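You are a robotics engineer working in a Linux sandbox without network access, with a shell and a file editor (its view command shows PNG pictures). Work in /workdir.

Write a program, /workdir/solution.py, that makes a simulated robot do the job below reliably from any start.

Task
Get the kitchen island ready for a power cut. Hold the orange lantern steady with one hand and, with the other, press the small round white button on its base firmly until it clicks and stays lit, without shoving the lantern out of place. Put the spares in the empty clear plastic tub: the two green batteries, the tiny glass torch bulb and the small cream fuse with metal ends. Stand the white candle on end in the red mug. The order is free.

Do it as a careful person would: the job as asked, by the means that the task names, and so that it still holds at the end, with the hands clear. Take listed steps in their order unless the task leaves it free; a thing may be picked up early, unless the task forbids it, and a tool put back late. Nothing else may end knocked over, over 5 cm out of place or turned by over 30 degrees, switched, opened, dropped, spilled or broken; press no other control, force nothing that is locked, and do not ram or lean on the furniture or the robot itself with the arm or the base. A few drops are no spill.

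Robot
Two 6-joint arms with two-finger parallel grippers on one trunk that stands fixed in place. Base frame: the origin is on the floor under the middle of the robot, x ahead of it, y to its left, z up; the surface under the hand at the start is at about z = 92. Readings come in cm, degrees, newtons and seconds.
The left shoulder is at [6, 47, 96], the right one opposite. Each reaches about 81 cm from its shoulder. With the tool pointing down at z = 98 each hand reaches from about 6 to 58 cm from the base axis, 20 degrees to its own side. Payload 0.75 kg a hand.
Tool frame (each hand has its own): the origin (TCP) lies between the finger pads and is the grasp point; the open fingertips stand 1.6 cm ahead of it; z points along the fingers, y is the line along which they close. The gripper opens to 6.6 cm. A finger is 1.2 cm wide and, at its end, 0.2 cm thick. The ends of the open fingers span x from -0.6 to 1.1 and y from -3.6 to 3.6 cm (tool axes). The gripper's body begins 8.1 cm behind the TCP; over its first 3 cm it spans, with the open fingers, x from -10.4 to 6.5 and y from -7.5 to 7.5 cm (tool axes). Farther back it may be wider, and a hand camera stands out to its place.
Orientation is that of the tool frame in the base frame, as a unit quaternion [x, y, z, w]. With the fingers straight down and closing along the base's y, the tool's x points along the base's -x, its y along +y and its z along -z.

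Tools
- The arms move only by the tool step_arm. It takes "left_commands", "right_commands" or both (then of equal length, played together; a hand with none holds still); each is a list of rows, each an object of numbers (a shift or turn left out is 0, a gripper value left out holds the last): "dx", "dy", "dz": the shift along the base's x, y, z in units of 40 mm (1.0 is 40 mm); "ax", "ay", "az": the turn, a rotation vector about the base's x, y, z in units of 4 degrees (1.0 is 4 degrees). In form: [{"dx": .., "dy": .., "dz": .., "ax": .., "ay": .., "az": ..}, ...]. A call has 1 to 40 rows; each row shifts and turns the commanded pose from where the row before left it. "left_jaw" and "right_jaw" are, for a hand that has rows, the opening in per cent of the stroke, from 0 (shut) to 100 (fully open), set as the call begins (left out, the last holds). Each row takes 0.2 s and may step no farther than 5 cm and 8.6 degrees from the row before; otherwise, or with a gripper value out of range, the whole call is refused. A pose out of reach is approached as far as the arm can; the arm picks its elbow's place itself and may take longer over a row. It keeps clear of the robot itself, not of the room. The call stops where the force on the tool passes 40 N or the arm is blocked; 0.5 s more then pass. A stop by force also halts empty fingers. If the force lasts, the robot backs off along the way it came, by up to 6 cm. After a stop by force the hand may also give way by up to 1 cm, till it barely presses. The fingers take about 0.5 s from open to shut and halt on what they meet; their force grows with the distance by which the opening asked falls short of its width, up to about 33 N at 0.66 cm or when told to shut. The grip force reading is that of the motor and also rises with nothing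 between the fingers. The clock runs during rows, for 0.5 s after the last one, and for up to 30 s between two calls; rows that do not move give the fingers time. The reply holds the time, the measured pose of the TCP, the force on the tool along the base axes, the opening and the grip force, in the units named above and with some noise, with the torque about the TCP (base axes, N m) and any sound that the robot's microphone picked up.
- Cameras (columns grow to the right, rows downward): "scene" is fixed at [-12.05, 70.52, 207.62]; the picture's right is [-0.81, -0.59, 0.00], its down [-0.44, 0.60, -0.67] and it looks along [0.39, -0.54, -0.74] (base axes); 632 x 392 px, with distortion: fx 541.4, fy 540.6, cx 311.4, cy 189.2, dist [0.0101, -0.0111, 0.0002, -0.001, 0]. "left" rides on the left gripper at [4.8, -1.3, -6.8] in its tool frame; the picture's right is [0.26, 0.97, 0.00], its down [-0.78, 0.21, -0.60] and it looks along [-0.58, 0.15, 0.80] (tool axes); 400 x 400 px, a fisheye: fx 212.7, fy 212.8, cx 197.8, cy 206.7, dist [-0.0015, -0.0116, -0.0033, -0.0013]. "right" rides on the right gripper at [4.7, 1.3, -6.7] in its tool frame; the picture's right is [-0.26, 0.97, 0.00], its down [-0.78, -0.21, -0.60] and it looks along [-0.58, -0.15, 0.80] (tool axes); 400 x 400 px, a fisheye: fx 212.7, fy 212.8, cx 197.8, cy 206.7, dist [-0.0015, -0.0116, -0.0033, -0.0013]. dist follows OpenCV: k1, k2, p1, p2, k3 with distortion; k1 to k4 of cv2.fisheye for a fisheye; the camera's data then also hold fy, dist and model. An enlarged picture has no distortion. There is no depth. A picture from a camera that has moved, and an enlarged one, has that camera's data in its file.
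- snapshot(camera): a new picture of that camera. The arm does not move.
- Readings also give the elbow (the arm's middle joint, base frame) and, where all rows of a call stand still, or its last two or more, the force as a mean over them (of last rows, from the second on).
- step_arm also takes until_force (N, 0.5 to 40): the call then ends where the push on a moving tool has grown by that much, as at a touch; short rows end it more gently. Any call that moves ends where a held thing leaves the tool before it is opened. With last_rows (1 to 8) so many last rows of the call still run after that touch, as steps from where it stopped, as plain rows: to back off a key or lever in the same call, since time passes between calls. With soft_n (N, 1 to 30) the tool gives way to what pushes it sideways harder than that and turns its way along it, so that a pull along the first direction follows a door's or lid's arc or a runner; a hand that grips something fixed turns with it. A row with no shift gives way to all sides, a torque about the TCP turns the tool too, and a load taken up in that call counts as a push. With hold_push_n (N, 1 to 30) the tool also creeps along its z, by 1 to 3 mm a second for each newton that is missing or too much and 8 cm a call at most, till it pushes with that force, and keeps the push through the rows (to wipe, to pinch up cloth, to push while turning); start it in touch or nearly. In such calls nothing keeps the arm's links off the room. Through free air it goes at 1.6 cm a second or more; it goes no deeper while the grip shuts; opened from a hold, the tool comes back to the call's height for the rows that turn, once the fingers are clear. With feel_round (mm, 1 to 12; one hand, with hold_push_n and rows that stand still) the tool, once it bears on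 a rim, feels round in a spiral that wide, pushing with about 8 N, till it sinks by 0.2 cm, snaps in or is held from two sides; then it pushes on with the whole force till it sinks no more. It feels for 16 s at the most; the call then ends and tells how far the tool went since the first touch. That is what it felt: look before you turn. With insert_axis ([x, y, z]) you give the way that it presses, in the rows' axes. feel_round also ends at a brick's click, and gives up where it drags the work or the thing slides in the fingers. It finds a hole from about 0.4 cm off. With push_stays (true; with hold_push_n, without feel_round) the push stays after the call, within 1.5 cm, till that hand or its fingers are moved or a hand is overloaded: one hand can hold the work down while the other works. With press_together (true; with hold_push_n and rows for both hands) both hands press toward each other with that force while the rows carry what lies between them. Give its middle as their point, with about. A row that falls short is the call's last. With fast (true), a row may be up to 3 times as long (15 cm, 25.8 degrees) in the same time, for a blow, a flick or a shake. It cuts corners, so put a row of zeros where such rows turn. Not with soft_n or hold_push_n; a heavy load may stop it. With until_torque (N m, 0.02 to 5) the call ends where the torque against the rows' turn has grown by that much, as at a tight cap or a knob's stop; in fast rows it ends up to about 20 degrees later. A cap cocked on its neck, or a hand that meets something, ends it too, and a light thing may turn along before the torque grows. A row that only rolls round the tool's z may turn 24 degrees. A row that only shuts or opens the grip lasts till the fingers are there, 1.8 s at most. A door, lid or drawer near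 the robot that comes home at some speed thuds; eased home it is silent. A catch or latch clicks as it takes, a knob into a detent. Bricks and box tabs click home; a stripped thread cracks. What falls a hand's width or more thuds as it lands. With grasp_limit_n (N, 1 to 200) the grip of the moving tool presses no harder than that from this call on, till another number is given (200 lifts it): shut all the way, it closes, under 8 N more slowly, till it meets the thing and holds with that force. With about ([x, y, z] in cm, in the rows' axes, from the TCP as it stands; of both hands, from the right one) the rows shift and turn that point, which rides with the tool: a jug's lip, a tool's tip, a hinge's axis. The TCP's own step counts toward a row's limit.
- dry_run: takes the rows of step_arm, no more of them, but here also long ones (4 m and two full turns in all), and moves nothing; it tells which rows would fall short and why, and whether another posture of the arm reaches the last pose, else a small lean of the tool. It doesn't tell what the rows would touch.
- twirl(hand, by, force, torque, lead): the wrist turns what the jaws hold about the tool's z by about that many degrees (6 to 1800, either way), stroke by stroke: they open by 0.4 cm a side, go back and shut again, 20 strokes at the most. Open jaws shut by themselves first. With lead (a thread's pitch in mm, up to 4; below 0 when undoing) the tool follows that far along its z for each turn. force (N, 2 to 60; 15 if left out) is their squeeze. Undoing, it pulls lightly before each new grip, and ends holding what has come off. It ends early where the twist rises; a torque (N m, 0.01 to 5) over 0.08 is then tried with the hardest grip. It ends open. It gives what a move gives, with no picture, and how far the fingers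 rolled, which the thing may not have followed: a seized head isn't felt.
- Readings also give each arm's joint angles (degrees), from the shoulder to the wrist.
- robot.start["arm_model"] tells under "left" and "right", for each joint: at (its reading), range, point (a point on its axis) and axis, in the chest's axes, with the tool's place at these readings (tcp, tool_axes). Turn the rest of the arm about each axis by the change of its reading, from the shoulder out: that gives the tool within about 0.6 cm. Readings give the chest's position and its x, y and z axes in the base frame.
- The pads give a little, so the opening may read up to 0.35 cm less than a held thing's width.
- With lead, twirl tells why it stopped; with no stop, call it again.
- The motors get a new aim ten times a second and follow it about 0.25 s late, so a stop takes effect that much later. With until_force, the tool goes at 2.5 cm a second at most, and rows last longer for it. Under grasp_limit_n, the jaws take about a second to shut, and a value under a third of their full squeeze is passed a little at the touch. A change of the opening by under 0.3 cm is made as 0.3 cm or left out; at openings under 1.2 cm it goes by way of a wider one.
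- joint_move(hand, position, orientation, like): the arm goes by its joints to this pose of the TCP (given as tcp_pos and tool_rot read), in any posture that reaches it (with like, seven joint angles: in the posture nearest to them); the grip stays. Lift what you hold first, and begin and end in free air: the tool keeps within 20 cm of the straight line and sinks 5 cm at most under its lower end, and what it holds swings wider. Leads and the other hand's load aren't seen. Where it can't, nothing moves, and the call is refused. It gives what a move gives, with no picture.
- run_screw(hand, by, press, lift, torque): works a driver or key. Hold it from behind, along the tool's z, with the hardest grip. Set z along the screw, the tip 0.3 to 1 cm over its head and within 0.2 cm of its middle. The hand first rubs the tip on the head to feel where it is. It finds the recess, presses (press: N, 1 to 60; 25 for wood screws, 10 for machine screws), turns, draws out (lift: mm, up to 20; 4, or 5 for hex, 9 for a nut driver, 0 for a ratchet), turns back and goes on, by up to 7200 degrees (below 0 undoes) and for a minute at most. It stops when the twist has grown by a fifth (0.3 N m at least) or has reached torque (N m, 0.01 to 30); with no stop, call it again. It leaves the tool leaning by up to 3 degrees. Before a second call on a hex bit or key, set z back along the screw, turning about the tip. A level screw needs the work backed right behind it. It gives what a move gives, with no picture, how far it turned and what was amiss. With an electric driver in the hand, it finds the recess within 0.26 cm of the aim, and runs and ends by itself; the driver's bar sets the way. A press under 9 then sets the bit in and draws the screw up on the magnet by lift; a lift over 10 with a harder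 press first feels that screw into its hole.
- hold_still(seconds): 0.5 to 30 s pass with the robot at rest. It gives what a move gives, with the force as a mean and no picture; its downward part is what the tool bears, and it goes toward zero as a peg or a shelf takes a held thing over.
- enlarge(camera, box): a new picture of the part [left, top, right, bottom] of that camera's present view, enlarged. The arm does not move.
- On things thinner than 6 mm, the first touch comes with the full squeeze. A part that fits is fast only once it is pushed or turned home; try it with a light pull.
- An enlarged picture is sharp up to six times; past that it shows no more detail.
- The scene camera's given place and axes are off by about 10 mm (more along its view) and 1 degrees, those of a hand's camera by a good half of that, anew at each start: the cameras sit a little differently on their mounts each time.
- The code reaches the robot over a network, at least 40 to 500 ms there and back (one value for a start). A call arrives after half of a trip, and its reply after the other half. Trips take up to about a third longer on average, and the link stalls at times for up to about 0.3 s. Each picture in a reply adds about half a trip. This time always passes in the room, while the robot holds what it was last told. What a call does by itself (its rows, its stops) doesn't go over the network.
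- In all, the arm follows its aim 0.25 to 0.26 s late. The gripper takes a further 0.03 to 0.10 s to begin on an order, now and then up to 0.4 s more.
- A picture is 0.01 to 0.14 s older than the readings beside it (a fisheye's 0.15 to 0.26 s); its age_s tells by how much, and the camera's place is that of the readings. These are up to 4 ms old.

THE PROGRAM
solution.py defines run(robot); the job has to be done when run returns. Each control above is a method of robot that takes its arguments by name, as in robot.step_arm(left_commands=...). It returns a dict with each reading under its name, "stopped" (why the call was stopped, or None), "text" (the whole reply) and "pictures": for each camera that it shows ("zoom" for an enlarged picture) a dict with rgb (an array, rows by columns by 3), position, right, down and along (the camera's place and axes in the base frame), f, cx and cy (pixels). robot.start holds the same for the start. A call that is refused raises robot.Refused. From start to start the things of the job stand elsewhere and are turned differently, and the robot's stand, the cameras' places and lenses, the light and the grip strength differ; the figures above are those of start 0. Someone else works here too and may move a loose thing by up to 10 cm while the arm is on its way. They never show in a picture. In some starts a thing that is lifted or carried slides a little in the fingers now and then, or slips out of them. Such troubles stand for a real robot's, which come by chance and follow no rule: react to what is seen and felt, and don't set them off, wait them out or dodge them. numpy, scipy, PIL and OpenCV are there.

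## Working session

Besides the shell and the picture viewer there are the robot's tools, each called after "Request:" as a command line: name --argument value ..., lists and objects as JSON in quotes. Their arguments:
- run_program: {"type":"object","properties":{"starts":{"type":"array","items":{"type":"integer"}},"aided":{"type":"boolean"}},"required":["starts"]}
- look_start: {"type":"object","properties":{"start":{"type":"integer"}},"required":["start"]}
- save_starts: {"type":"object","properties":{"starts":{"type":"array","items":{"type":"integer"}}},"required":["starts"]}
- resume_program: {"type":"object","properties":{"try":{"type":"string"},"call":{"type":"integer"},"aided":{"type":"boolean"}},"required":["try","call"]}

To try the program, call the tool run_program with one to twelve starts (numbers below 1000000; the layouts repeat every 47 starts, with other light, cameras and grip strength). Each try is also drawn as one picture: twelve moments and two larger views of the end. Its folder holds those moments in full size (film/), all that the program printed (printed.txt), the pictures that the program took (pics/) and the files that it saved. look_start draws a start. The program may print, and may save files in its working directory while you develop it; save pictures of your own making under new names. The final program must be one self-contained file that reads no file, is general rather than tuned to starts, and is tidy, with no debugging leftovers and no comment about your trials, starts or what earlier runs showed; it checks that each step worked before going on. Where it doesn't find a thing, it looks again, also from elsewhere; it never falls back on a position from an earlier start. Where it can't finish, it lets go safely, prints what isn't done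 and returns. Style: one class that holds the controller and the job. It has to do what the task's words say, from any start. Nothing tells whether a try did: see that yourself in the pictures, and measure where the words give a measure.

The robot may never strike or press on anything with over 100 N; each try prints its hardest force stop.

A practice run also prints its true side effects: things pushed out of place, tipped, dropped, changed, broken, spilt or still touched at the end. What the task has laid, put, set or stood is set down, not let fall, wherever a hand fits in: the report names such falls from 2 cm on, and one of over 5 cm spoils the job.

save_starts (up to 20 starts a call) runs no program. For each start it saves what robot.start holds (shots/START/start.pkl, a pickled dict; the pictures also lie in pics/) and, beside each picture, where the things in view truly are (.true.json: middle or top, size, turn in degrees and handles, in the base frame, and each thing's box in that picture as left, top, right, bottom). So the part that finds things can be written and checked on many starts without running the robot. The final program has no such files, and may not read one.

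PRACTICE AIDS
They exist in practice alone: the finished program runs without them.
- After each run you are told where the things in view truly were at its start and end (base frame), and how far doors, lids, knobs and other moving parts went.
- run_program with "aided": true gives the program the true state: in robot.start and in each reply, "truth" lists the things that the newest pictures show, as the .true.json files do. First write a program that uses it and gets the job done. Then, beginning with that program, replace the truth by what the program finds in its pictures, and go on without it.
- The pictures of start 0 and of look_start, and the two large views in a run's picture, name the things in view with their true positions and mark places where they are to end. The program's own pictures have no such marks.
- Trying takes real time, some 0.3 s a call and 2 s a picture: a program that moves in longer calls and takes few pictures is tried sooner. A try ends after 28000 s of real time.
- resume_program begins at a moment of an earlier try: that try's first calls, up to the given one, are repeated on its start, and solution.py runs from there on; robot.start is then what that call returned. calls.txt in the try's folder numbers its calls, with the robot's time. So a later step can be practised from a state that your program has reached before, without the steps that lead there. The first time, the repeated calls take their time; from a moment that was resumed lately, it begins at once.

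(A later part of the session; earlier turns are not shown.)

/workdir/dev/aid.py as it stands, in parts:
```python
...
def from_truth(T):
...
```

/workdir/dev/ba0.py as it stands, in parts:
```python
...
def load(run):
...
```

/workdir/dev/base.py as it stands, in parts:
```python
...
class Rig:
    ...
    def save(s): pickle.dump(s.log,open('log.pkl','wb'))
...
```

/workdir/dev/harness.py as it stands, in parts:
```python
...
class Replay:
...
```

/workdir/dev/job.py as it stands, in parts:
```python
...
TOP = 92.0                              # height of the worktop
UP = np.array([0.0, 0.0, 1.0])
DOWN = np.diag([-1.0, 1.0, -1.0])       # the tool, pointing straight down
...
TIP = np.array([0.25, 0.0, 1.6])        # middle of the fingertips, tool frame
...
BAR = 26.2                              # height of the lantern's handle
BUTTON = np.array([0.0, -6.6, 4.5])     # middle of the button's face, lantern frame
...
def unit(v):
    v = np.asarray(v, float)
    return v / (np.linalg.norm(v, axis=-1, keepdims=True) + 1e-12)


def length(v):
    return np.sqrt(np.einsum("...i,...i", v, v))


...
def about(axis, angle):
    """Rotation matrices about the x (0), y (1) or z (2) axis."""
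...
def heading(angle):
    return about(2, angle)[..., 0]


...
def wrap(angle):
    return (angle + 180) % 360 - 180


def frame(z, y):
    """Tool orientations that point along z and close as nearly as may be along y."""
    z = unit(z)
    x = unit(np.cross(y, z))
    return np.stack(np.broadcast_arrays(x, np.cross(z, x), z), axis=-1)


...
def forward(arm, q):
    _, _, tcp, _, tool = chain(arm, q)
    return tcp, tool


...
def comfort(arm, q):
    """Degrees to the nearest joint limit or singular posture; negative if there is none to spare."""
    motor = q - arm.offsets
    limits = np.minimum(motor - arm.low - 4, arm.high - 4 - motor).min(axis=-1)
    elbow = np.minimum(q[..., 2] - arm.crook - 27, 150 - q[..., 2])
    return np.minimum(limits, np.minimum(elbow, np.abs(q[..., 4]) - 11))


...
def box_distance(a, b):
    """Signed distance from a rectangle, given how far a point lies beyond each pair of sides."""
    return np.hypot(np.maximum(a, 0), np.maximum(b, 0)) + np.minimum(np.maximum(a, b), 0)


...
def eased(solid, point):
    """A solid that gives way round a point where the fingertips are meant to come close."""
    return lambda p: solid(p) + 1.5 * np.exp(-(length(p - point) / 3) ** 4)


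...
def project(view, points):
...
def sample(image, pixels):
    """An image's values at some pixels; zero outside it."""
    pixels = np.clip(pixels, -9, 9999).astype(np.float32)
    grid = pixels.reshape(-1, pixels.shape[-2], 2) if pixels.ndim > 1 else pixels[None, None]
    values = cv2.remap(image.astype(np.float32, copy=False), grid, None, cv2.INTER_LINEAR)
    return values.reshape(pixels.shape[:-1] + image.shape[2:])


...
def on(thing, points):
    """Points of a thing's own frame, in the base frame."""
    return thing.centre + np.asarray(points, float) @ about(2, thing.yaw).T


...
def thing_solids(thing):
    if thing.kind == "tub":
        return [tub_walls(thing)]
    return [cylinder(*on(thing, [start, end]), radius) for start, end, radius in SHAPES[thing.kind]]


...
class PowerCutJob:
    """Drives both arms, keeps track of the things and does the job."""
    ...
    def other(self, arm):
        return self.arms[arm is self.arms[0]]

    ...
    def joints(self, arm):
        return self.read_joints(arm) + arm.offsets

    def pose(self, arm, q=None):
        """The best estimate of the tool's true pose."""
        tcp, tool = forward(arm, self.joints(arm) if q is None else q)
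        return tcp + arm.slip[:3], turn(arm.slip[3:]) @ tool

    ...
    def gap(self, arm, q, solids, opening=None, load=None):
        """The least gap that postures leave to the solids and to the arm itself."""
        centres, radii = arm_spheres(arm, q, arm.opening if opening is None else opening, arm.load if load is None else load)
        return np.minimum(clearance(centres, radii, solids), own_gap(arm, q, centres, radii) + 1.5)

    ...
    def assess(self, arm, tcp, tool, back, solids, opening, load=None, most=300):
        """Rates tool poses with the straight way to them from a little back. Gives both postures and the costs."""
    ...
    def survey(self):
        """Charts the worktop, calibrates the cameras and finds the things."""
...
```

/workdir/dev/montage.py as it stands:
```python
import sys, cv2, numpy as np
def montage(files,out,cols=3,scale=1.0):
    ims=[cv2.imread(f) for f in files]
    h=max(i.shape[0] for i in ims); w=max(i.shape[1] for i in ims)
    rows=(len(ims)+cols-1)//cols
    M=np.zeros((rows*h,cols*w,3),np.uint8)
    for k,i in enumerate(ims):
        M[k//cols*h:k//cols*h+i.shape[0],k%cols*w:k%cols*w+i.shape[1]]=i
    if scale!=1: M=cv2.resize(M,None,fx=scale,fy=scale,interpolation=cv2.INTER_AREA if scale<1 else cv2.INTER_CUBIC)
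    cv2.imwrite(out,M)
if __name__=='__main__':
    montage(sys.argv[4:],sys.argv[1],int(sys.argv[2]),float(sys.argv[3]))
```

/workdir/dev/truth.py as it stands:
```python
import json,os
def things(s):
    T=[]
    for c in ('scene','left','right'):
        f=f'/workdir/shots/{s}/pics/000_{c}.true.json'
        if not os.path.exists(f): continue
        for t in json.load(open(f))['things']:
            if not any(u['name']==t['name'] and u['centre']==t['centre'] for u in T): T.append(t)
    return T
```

View /tmp/a.png

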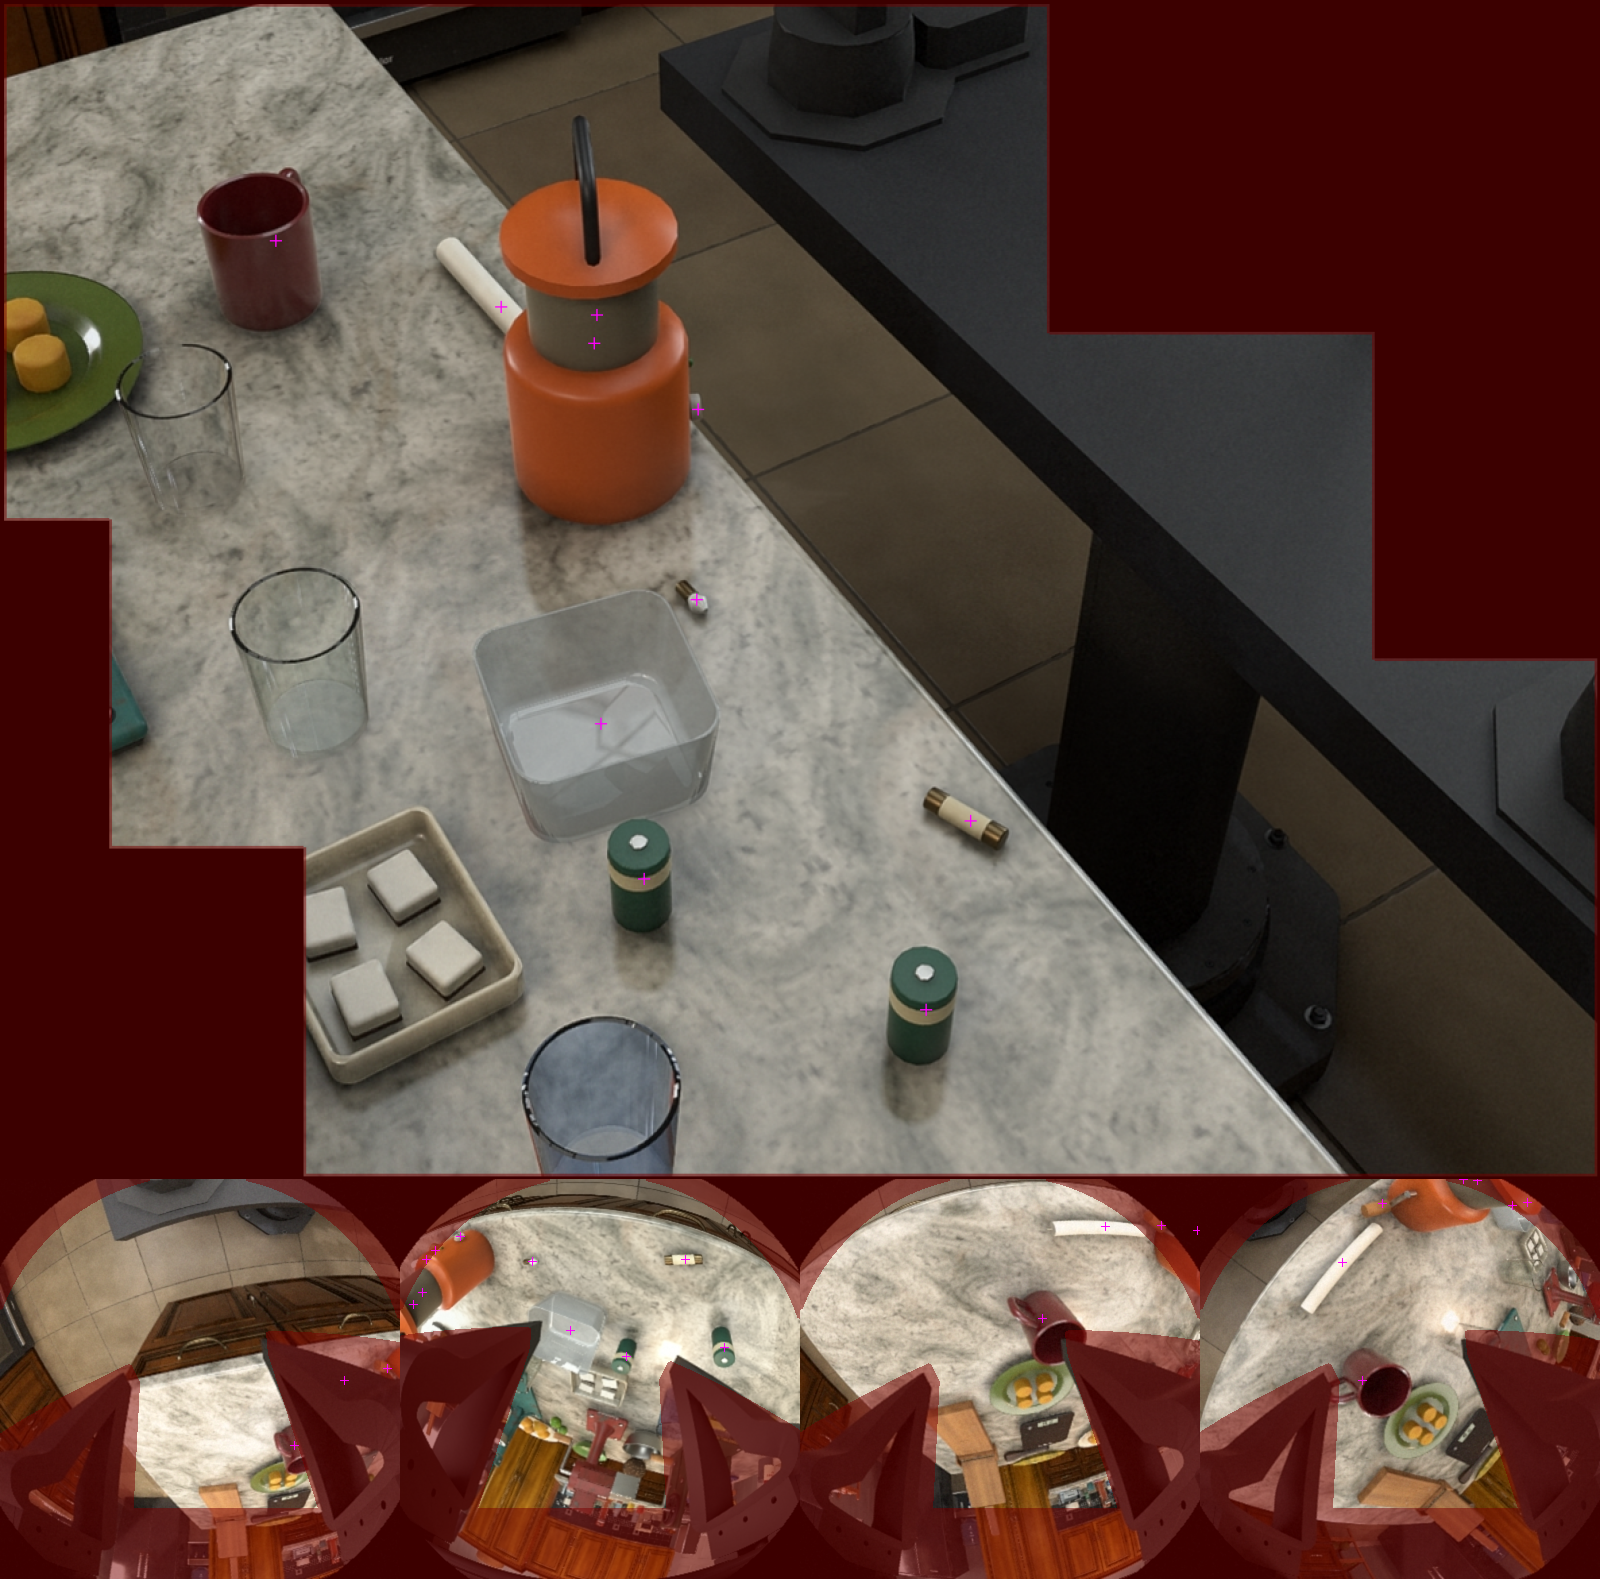

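```bash
cd /workdir; cat > dev/rel.py <<'E'
import sys,pickle; sys.path.insert(0,'/workdir/dev')
from job import *
import truth, aid
names={}
for s in range(34):
    T=truth.things(s); th=aid.from_truth(T)
    g=[t for t in th if t.kind=='glass']
    for t in T: names[t['name']]=names.get(t['name'],0)+1
    gx=np.mean([t.centre[0] for t in g]) if g else np.nan
    line=f'{s:2d} gx {gx:5.1f} n{len(g)} '
    for k in ('lantern','tub','mug','candle','battery','fuse','bulb'):
        for t in th:
            if t.kind==k:
                d=min([length(t.centre-u.centre) for u in g]+[99])
                line+=f'{k[:3]}({t.centre[0]-gx+32:.0f},{t.centre[1]:.0f}|{d:.0f}) '
    print(line)
print(names)
E
python3 dev/rel.py
```

```text
 0 gx  63.0 n1 lan(19,-6|17) tub(18,17|19) mug(9,-31|43) can(3,-14|35) bat(9,36|39) bat(19,40|37) fus(3,26|36) bul(13,27|29) 
 1 gx  67.0 n1 lan(20,-3|49) tub(19,20|28) mug(17,-24|70) can(7,-0|52) bat(12,47|21) bat(20,50|13) fus(7,35|27) 
 2 gx  62.0 n1 lan(19,-12|44) tub(22,12|21) mug(11,-37|70) can(6,-22|58) bat(7,9|32) bat(16,27|16) fus(6,26|27) bul(2,4|39) 
 3 gx   nan n0 lan(nan,-4|99) tub(nan,16|99) mug(nan,-32|99) can(nan,-20|99) bat(nan,41|99) bat(nan,31|99) fus(nan,20|99) bul(nan,15|99) 
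 4 gx  62.3 n3 lan(18,-21|16) tub(22,9|18) mug(14,-41|22) can(3,-20|29) bat(6,24|26) bat(15,37|19) fus(3,12|34) bul(4,-2|29) 
 5 gx   nan n0 lan(nan,7|99) tub(nan,31|99) mug(nan,-28|99) can(nan,-11|99) bat(nan,43|99) bat(nan,43|99) fus(nan,35|99) bul(nan,18|99) 
 6 gx   nan n0 lan(nan,-10|99) tub(nan,15|99) mug(nan,-41|99) can(nan,-10|99) bat(nan,37|99) bat(nan,26|99) fus(nan,21|99) bul(nan,14|99) 
 7 gx   nan n0 lan(nan,9|99) tub(nan,34|99) mug(nan,-25|99) can(nan,-10|99) bat(nan,43|99) bat(nan,56|99) fus(nan,44|99) bul(nan,24|99) 
 8 gx   nan n0 lan(nan,-1|99) tub(nan,27|99) mug(nan,-36|99) can(nan,-26|99) bat(nan,43|99) bat(nan,35|99) fus(nan,15|99) bul(nan,15|99) 
 9 gx   nan n0 lan(nan,-9|99) tub(nan,18|99) mug(nan,-31|99) can(nan,-7|99) bat(nan,30|99) bat(nan,43|99) fus(nan,34|99) bul(nan,25|99) 
10 gx  67.0 n1 lan(16,-12|26) tub(19,6|41) mug(15,-39|18) can(4,-18|32) bat(3,13|54) bat(24,26|59) fus(1,6|50) bul(5,0|43) 
11 gx   nan n0 lan(nan,-5|99) tub(nan,27|99) mug(nan,-31|99) can(nan,-9|99) bat(nan,40|99) bat(nan,49|99) fus(nan,28|99) bul(nan,9|99) 
12 gx  63.3 n3 lan(17,-19|15) tub(20,-2|18) mug(6,-52|28) can(6,-35|25) bat(12,17|37) bat(21,16|33) fus(5,2|31) bul(5,-10|27) 
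13 gx   nan n0 lan(nan,-11|99) tub(nan,20|99) mug(nan,-32|99) can(nan,-15|99) bat(nan,32|99) bat(nan,38|99) fus(nan,25|99) bul(nan,5|99) 
14 gx  64.0 n2 lan(26,-27|13) tub(14,-10|17) mug(20,-55|41) can(3,-45|41) bat(18,19|37) bat(14,26|39) fus(13,11|32) bul(7,0|29) 
15 gx   nan n0 lan(nan,-6|99) tub(nan,16|99) mug(nan,-34|99) can(nan,-24|99) bat(nan,27|99) bat(nan,41|99) fus(nan,31|99) bul(nan,8|99) 
16 gx   nan n0 lan(nan,-20|99) tub(nan,6|99) mug(nan,-37|99) can(nan,-23|99) bat(nan,25|99) bat(nan,12|99) fus(nan,2|99) bul(nan,-9|99) 
17 gx  63.3 n3 lan(15,-19|17) tub(21,1|19) mug(21,-40|10) can(8,-40|23) bat(13,20|40) bat(5,15|40) fus(8,4|30) bul(1,-2|33) 
18 gx  67.0 n1 lan(20,-17|20) tub(22,10|44) mug(16,-48|21) can(16,-33|16) bat(9,29|66) bat(14,22|58) fus(2,21|61) bul(3,-7|39) 
19 gx   nan n0 lan(nan,-10|99) tub(nan,7|99) mug(nan,-25|99) can(nan,-33|99) bat(nan,28|99) bat(nan,19|99) fus(nan,10|99) bul(nan,-11|99) 
20 gx   nan n0 lan(nan,4|99) tub(nan,24|99) mug(nan,-18|99) can(nan,-16|99) bat(nan,36|99) bat(nan,44|99) fus(nan,28|99) bul(nan,7|99) 
21 gx   nan n0 lan(nan,-15|99) tub(nan,9|99) mug(nan,-34|99) can(nan,-35|99) bat(nan,14|99) bat(nan,27|99) fus(nan,5|99) bul(nan,-4|99) 
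22 gx  62.0 n1 lan(18,-13|45) tub(18,8|26) mug(18,-40|72) can(8,-17|53) bat(10,26|23) bat(23,24|11) fus(6,17|29) bul(3,1|41) 
23 gx  67.0 n1 lan(15,-10|49) tub(18,4|34) mug(10,-39|77) can(15,-28|65) bat(5,27|29) bat(17,27|16) fus(21,21|18) bul(1,-2|48) 
24 gx  64.0 n2 lan(16,-19|15) tub(18,0|20) mug(14,-49|38) can(5,-22|27) bat(2,1|33) bat(13,25|41) fus(0,-9|31) bul(7,6|32) 
25 gx  62.0 n2 lan(17,-8|25) tub(22,14|19) mug(12,-41|24) can(3,-17|31) bat(8,14|29) bat(15,34|17) fus(3,26|29) bul(21,3|29) 
26 gx   nan n0 lan(nan,-21|99) tub(nan,-1|99) mug(nan,-36|99) can(nan,-35|99) bat(nan,7|99) bat(nan,32|99) fus(nan,10|99) bul(nan,-4|99) 
27 gx   nan n0 lan(nan,-18|99) tub(nan,4|99) mug(nan,-36|99) can(nan,-35|99) bat(nan,29|99) bat(nan,31|99) fus(nan,12|99) bul(nan,4|99) 
28 gx   nan n0 lan(nan,-10|99) tub(nan,20|99) mug(nan,-34|99) can(nan,-7|99) bat(nan,39|99) bat(nan,31|99) fus(nan,24|99) bul(nan,11|99) 
29 gx   nan n0 lan(nan,-2|99) tub(nan,20|99) mug(nan,-42|99) can(nan,-25|99) bat(nan,32|99) bat(nan,31|99) fus(nan,10|99) bul(nan,18|99) 
30 gx  62.0 n1 lan(19,-20|15) tub(21,9|39) mug(23,-46|20) can(7,-16|27) bat(14,34|65) bat(17,25|55) fus(11,9|42) bul(3,18|55) 
31 gx   nan n0 lan(nan,-5|99) tub(nan,10|99) mug(nan,-35|99) can(nan,-14|99) bat(nan,19|99) bat(nan,23|99) fus(nan,32|99) bul(nan,3|99) 
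32 gx   nan n0 lan(nan,-2|99) tub(nan,16|99) mug(nan,-32|99) can(nan,-17|99) bat(nan,19|99) bat(nan,44|99) fus(nan,13|99) bul(nan,4|99) 
33 gx   nan n0 lan(nan,-4|99) tub(nan,20|99) mug(nan,-18|99) can(nan,-3|99) bat(nan,30|99) bat(nan,39|99) fus(nan,20|99) bul(nan,14|99) 
{'wind-up lantern': 34, 'lantern switch': 28, 'torch battery': 68, 'food tub': 34, 'torch bulb': 33, 'cartridge fuse': 34, 'household candle': 34, 'red mug': 34, 'lantern crank': 21, 'island gadget cupboard right drawer': 8, 'coconut piece': 4, 'juice glass': 23, 'fried plantain piece': 6, 'sugar cane stick': 28}
```

```bash
cd /workdir; python3 dev/montage.py /tmp/a.png 3 1.0 shots/{0,4,7,12,14,25}/pics/000_scene.png
```

```text
(no output)
```

View /tmp/a.png

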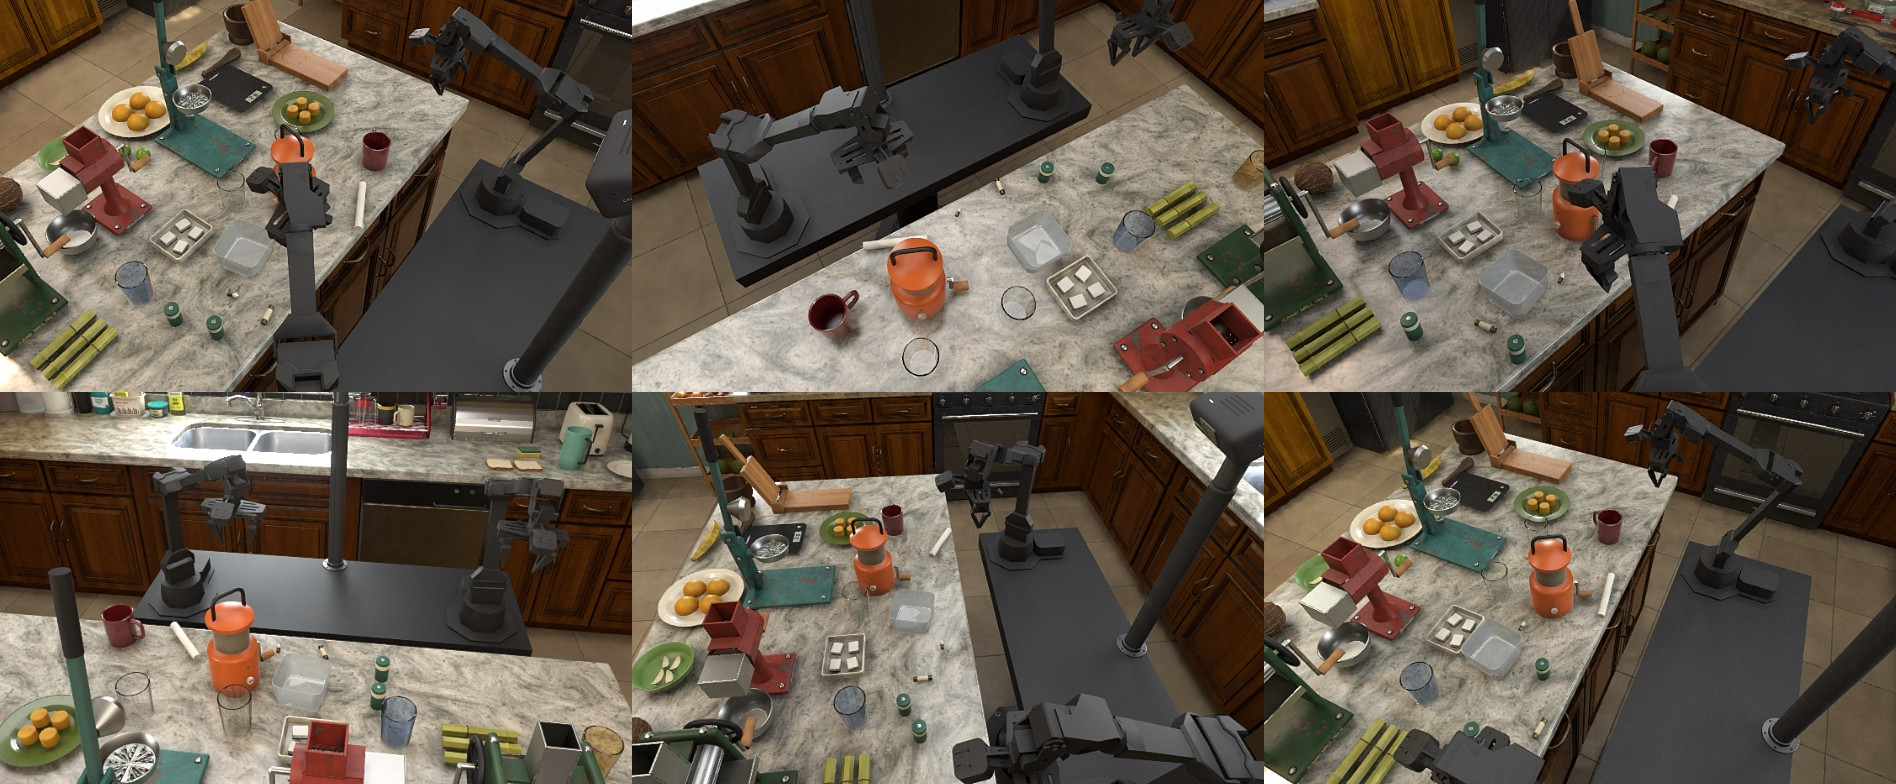

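```bash
cd /workdir; cat > dev/feas.py <<'E'
import sys,pickle,time; sys.path.insert(0,'/workdir/dev')
from job import *
import truth, aid
np.set_printoptions(precision=1,suppress=True,linewidth=200)
class R:
    def __init__(s,n): s.start=pickle.load(open(f'/workdir/shots/{n}/start.pkl','rb'))
def terrace(edge):
    def d(p): return np.minimum(box_distance(edge+28-p[...,0],p[...,2]-TOP-10),box_distance(edge+42-p[...,0],p[...,2]-TOP-45))
    return d
for n in range(34):
    j=PowerCutJob(R(n)); th=aid.from_truth(truth.things(n)); g=[t for t in th if t.kind=='glass']
    L=[t for t in th if t.kind=='lantern'][0]
    edge=np.mean([t.centre[0] for t in g])-32 if g else min(t.centre[0] for t in th)-3
    things=[t for t in th if t.kind in('lantern','mug','tub','candle')]
    solids=[worktop,terrace(edge)]+[x for t in things if t is not L for x in thing_solids(t)]
    rnd=j.random; normal=heading(L.yaw-90); button=on(L,BUTTON); out=''
    for holder in j.arms:
        presser=j.other(holder); m=3000
        tools=about(2,L.yaw)@about(0,rnd.uniform(-100,100,m))@about(1,rnd.uniform(-75,75,m))@DOWN@about(2,180*rnd.integers(0,2,m))
        tcp=on(L,[0,0,BAR])-0.3*tools[...,2]
        q,pre,cost=j.assess(holder,tcp,tools,-5*tools[...,2],solids+thing_solids(L),3.5,most=800)
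        ok=np.isfinite(cost); hb=(q[ok,2]-11.2).max() if ok.any() else 0
        m=12000; z=unit(-normal+rnd.normal(0,0.9,(m,3))); pt=frame(z,rnd.normal(size=z.shape)); d=-normal@pt
        lean=np.abs(d[:,:2])@[0.36,0.43]-d[:,2]; k=(lean<0.1)&(z[:,2]<0); pt,d=pt[k],d[k]
        o=np.argsort(-d[:,2]); pt,d=pt[o],d[o]
        ptcp=button-np.einsum('nij,nj->ni',pt,TIP+[0.5,0.15,0]*np.clip(3*d,-1,1))
        q2,pre2,c2=j.assess(presser,ptcp,pt,2.5*normal,solids+[eased(x,button) for x in thing_solids(L)],0,most=3000)
        res=[]
        for b in (27,40,50):
            ok=(c2<2.5)&(q2[:,2]-11.2>b); res.append(np.degrees(np.arccos(d[ok,2].max())) if ok.any() else np.nan)
        out+=f' | hold {holder.name[0]} bend {hb:3.0f} press obl '+' '.join(f'{r:3.0f}' for r in res)
    print(f'{n:2d} dL {length((L.centre-j.arms[0].shoulder)[:2]):3.0f} dR {length((L.centre-j.arms[1].shoulder)[:2]):3.0f} normal {wrap(L.yaw-90):5.0f}',out)
E
time python3 dev/feas.py
```

```text
 0 dL  69 dR  61 normal    76  | hold l bend  56 press obl nan nan nan | hold r bend  83 press obl  54  54  61
 1 dL  70 dR  66 normal   150  | hold l bend  54 press obl  25  27  31 | hold r bend  57 press obl  14  14  14
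 2 dL  73 dR  55 normal   -33  | hold l bend  39 press obl nan nan nan | hold r bend  85 press obl nan nan nan
 3 dL  71 dR  66 normal    86  | hold l bend  48 press obl nan nan nan | hold r bend  69 press obl nan nan nan
 4 dL  80 dR  49 normal   -23  | hold l bend   0 press obl nan nan nan | hold r bend 104 press obl nan nan nan
 5 dL  60 dR  70 normal   170  | hold l bend  86 press obl  20  21  24 | hold r bend  48 press obl   8   8   8
 6 dL  81 dR  69 normal  -167  | hold l bend   0 press obl  11  11  11 | hold r bend  58 press obl  52 nan nan
 7 dL  67 dR  79 normal    88  | hold l bend  61 press obl nan nan nan | hold r bend   0 press obl  46  50  50
 8 dL  69 dR  67 normal   -87  | hold l bend  60 press obl  16  16  16 | hold r bend  64 press obl nan nan nan
 9 dL  76 dR  64 normal   -86  | hold l bend   0 press obl  13  13  14 | hold r bend  69 press obl nan nan nan
10 dL  74 dR  56 normal  -134  | hold l bend   0 press obl  13  13  13 | hold r bend  93 press obl nan nan nan
11 dL  71 dR  65 normal    96  | hold l bend  50 press obl nan nan nan | hold r bend  68 press obl  19  19  19
12 dL  78 dR  51 normal    48  | hold l bend   0 press obl nan nan nan | hold r bend 105 press obl nan nan nan
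13 dL  72 dR  57 normal  -160  | hold l bend   0 press obl  22  22  22 | hold r bend  93 press obl  41  45  54
14 dL  90 dR  56 normal    86  | hold l bend   0 press obl nan nan nan | hold r bend  88 press obl nan nan nan
15 dL  70 dR  62 normal   156  | hold l bend  53 press obl   9   9  13 | hold r bend  71 press obl  11  11  11
16 dL  82 dR  54 normal    19  | hold l bend   0 press obl nan nan nan | hold r bend  98 press obl nan nan nan
17 dL  77 dR  49 normal    32  | hold l bend   0 press obl nan nan nan | hold r bend 109 press obl nan nan nan
18 dL  81 dR  58 normal   160  | hold l bend   0 press obl   8   8   8 | hold r bend  88 press obl  18  20  41
19 dL  75 dR  60 normal   -32  | hold l bend  29 press obl nan nan nan | hold r bend  74 press obl nan nan nan
20 dL  66 dR  72 normal   150  | hold l bend  67 press obl  38  42  49 | hold r bend  30 press obl  12  12  12
21 dL  78 dR  57 normal   -94  | hold l bend   0 press obl nan nan nan | hold r bend  90 press obl nan nan nan
22 dL  73 dR  55 normal   -24  | hold l bend  40 press obl nan nan nan | hold r bend  92 press obl nan nan nan
23 dL  72 dR  57 normal   -91  | hold l bend  43 press obl  28  28  28 | hold r bend  91 press obl nan nan nan
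24 dL  78 dR  51 normal    16  | hold l bend   0 press obl nan nan nan | hold r bend 105 press obl nan nan nan
25 dL  69 dR  56 normal   122  | hold l bend  59 press obl  40  40  41 | hold r bend  83 press obl  10  10  10
26 dL  82 dR  53 normal     8  | hold l bend   0 press obl nan nan nan | hold r bend 101 press obl nan nan nan
27 dL  81 dR  55 normal    82  | hold l bend   0 press obl nan nan nan | hold r bend  95 press obl nan nan nan
28 dL  72 dR  56 normal    93  | hold l bend  47 press obl  71  71 nan | hold r bend  92 press obl  24  24  24
29 dL  74 dR  72 normal  -125  | hold l bend   0 press obl  14  14  14 | hold r bend  44 press obl nan nan nan
30 dL  80 dR  50 normal    56  | hold l bend   0 press obl nan nan nan | hold r bend 106 press obl  63 nan nan
31 dL  72 dR  66 normal    96  | hold l bend  42 press obl nan nan nan | hold r bend  65 press obl nan nan nan
32 dL  64 dR  61 normal   -66  | hold l bend  73 press obl  22  22  22 | hold r bend  74 press obl nan nan nan
33 dL  72 dR  66 normal    96  | hold l bend  47 press obl nan nan nan | hold r bend  64 press obl  42  42  42
real	0m30.151s
user	0m28.172s
sys	0m0.692s
```

```bash
cd /workdir; cat > /tmp/t.py <<'E'
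import sys,pickle,glob; sys.path.insert(0,'/workdir/dev')
from job import *
import harness, aid
for f in sorted(glob.glob('runs/*/survey.pkl')):
    D=pickle.load(open(f,'rb')); print(f,len(D['views']),round(D['edge'],1),[v.arm.name[0] for v in D['views'][1:]])
class J(PowerCutJob):
    def find_lantern(s,scene): s.things=aid.from_truth(s.robot.start['truth'])
    def route(s,arm,goal,margin=2.5):
        p=super().route(arm,goal,margin)
        if p is None:
            q=s.joints(arm); print(arm.name,q,goal,s.pose(arm)[0],forward(arm,goal)[0],s.gap(arm,np.array([q,goal]),s.solids(arm)),comfort(arm,np.array([q,goal])),s.edge)
        return p
try: J(harness.Replay('runs/013_start0')).survey()
except BaseException as e: print(repr(e))
E
python3 /tmp/t.py
```

```text
runs/008_start2/survey.pkl 9 22.2 ['l', 'r', 'l', 'l', 'l', 'r', 'r', 'r']
runs/009_start1/survey.pkl 7 34.4 ['l', 'r', 'l', 'l', 'r', 'r']
runs/009_start10/survey.pkl 8 33.2 ['l', 'r', 'l', 'l', 'r', 'r', 'r']
runs/009_start25/survey.pkl 8 29.6 ['l', 'r', 'l', 'l', 'l', 'r', 'r']
runs/011_start15/survey.pkl 5 44.8 ['r', 'l', 'r', 'r']
runs/011_start20/survey.pkl 8 40.3 ['r', 'l', 'l', 'l', 'r', 'r', 'r']
runs/011_start28/survey.pkl 9 30.3 ['l', 'r', 'l', 'l', 'l', 'r', 'r', 'r']
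runs/012_start18/survey.pkl 8 32.5 ['l', 'r', 'l', 'l', 'l', 'r', 'r']
runs/012_start5/survey.pkl 9 32.6 ['l', 'r', 'l', 'l', 'l', 'r', 'r', 'r']
runs/013_start11/survey.pkl 9 33.9 ['l', 'r', 'l', 'l', 'l', 'r', 'r', 'r']
left [ 91.2  -36.13  94.51  -4.39  97.07   0.47] [ 1.04 -8.81 81.26 -8.39 96.98 -0.51] [  7.06  67.93 121.35] [ 39.54  44.73 116.18] [6.51 6.51] [21.72 21.81] 29.0
Setback('the left arm has no clear way')
```

```bash
cd /workdir; cat > dev/data.py <<'E'
import sys,pickle,glob,re; sys.path.insert(0,'/workdir/dev')
from job import *
import truth, aid
np.set_printoptions(precision=2,suppress=True,linewidth=200)
def load(pattern='runs/*/survey.pkl'):
    for f in sorted(glob.glob('/workdir/'+pattern)):
        s=int(re.search(r'start(\d+)',f).group(1)); D=pickle.load(open(f,'rb'))
        yield s,D,aid.from_truth(truth.things(s%47))
def crop(v,p,r,size=160):
    c=project(v,p); h=r*v.focal[0]/length(p-v.position)
    if not np.isfinite(c).all() or sample(v.seen,c[None])[0]<0.5: return None
    M=np.array([[size/2/h,0,size/2-c[0]*size/2/h],[0,size/2/h,size/2-c[1]*size/2/h]])
    return cv2.warpAffine(np.clip(v.rgb,0,255).astype(np.uint8),M,(size,size),flags=cv2.INTER_CUBIC)
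def sheet(ims,cols,out='/tmp/a.png'):
    from PIL import Image
    ims=list(ims)
    while len(ims)%cols: ims.append(np.zeros_like(ims[0]))
    Image.fromarray(np.vstack([np.hstack(ims[i:i+cols]) for i in range(0,len(ims),cols)])).save(out)
E
cat > /tmp/t.py <<'E'
import sys; sys.path.insert(0,'/workdir/dev')
from data import *
ims=[]
for s,D,T in load():
    t=[t for t in T if t.kind=='tub'][0]
    vs=[D['views'][0]]+sorted(D['views'][1:],key=lambda v:length(v.position-t.centre))
    c=[x for x in (crop(v,t.centre+3.5*UP,11,220) for v in vs) if x is not None][:4]
    ims+=c+[np.zeros((220,220,3),np.uint8)]*(4-len(c))
sheet(ims,8)
E
python3 /tmp/t.py
```

```text
(no output)
```

View /tmp/a.png

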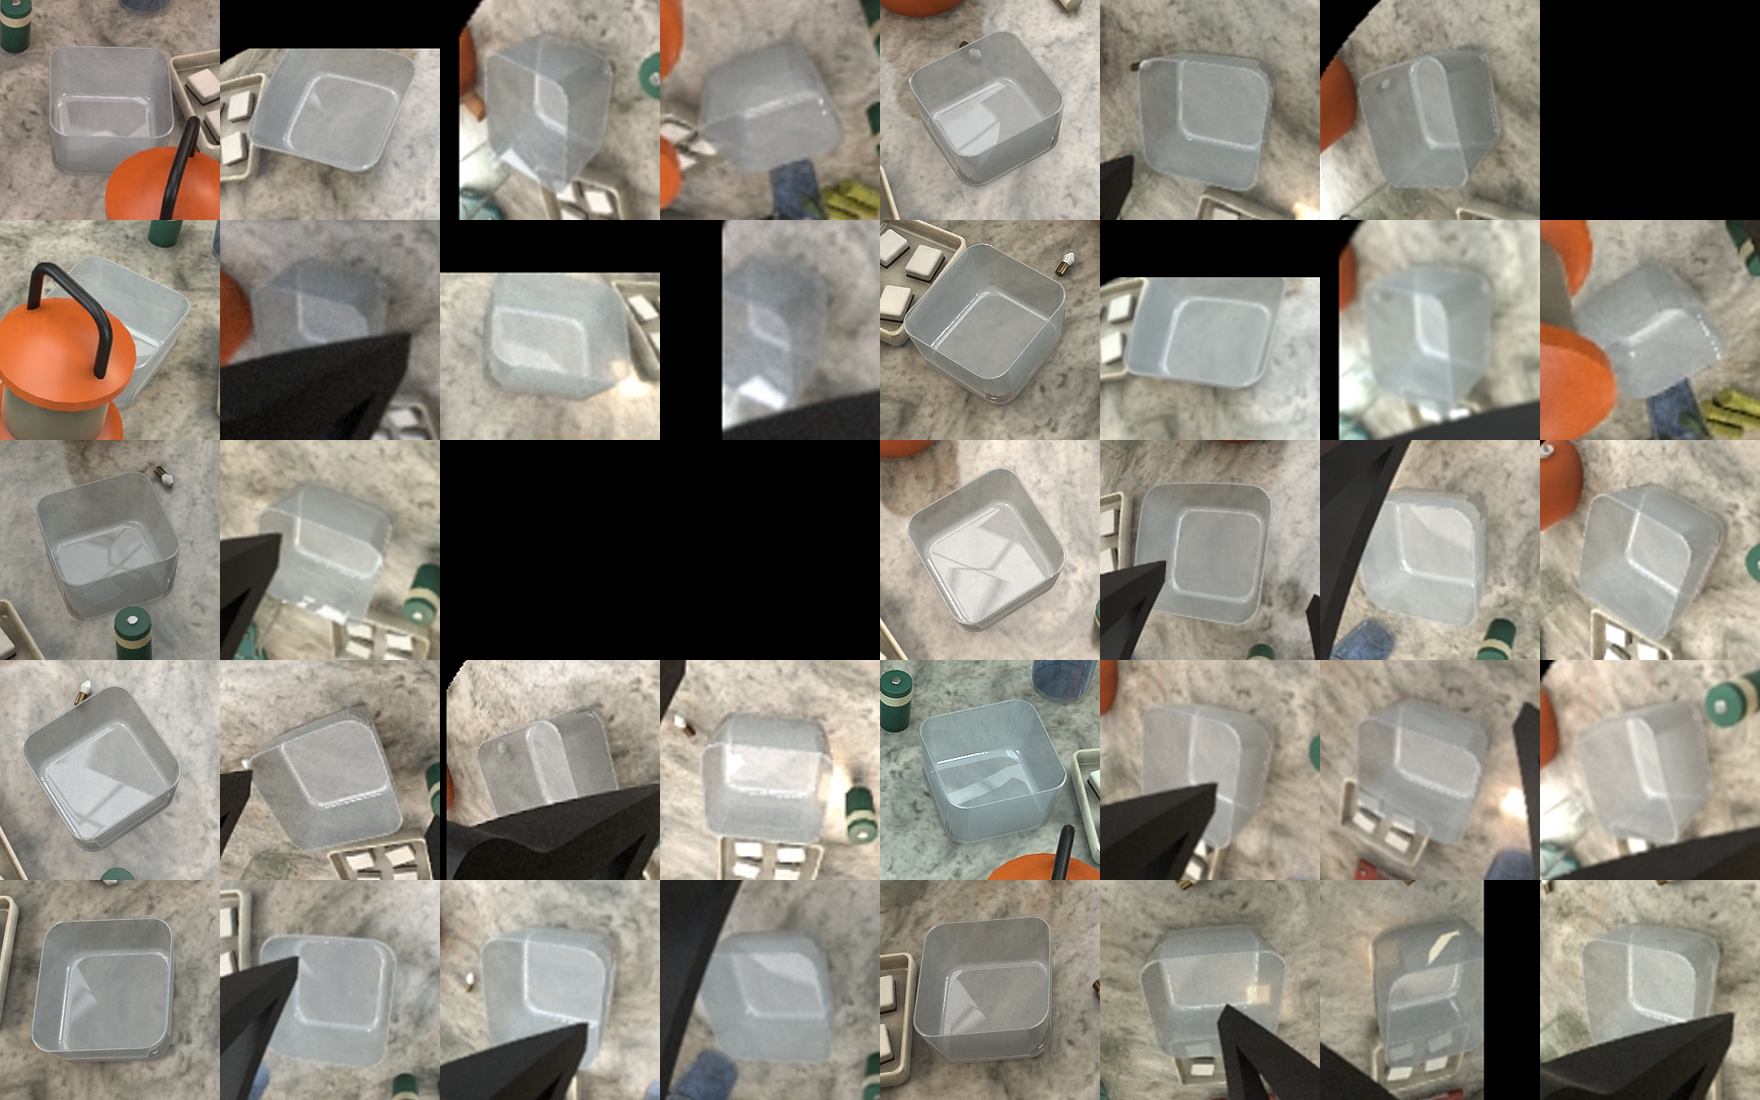

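```bash
cd /workdir; cat > /tmp/t.py <<'E'
import sys; sys.path.insert(0,'/workdir/dev')
from data import *
ims=[]
for s,D,T in load():
  for k,r,z,n in (('candle',10,1,4),('fuse',4,0.7,3),('bulb',3,0.6,3),('battery',5,3,2)):
    t=([t for t in T if t.kind==k]+[None])[0]
    c=[]
    if t:
        vs=[D['views'][0]]+sorted(D['views'][1:],key=lambda v:length(v.position-t.centre))
        c=[x for x in (crop(v,t.centre+z*UP,r,150) for v in vs) if x is not None][:n]
    ims+=c+[np.zeros((150,150,3),np.uint8)]*(n-len(c))
sheet(ims,12)
E
python3 /tmp/t.py
```

```text
(no output)
```

View /tmp/a.png

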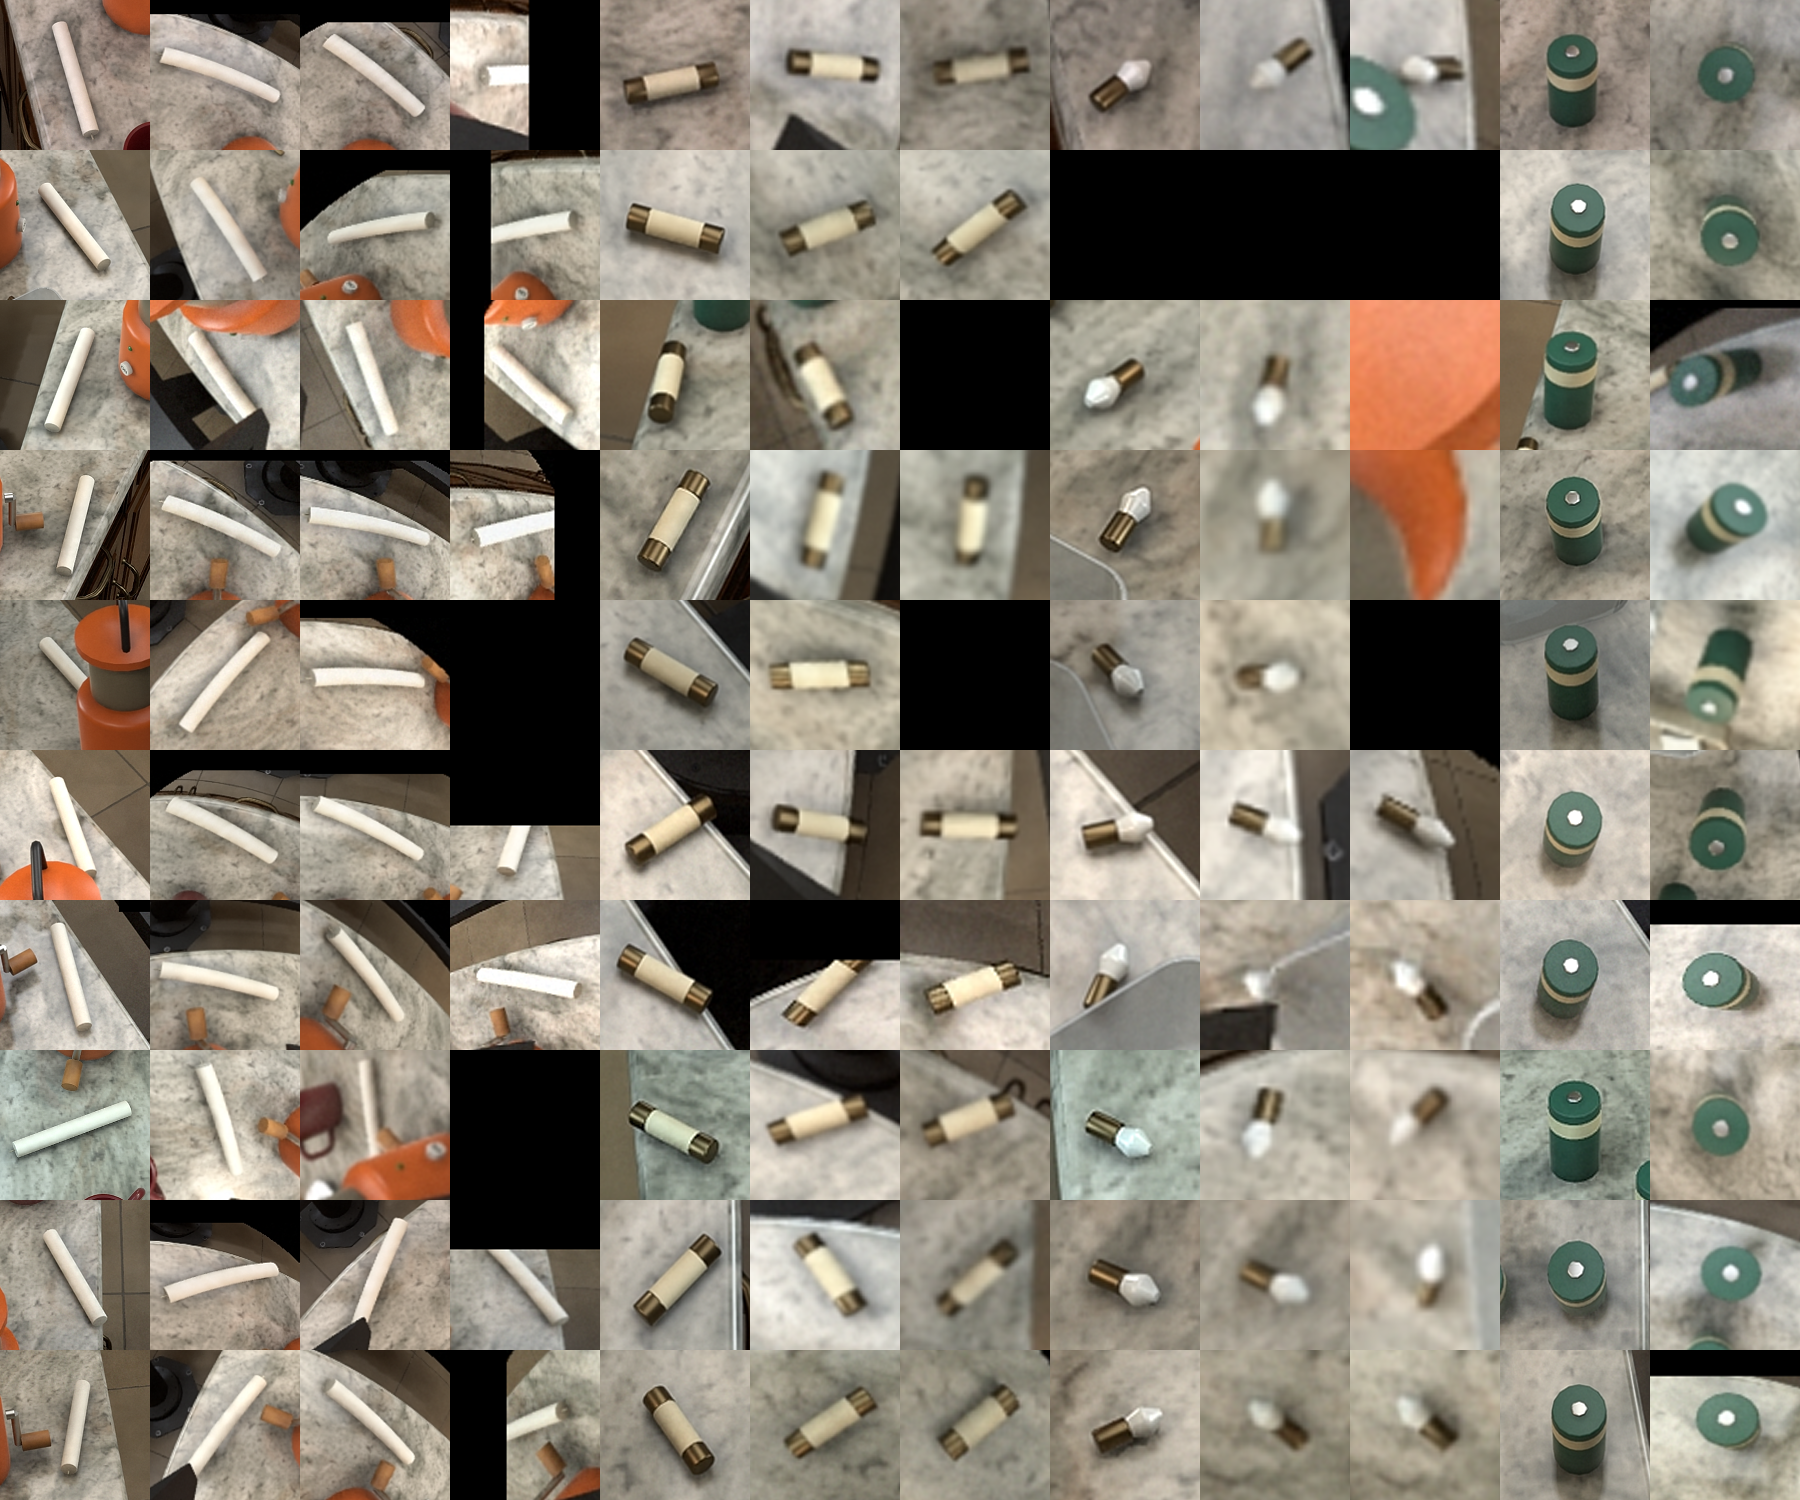

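```bash
cd /workdir; cat > /tmp/t.py <<'E'
import sys; sys.path.insert(0,'/workdir/dev')
from data import *
ims=[]
for s,D,T in load():
    t=[t for t in T if t.kind=='candle'][0]
    for e in (8,-8):
        p=on(t,[e,0,1.05]); vs=[D['views'][0]]+sorted(D['views'][1:],key=lambda v:length(v.position-p))
        c=[x for x in (crop(v,p,2.2,200) for v in vs) if x is not None][:2]
        ims+=c+[np.zeros((200,200,3),np.uint8)]*(2-len(c))
sheet(ims,8)
E
python3 /tmp/t.py
```

```text
(no output)
```

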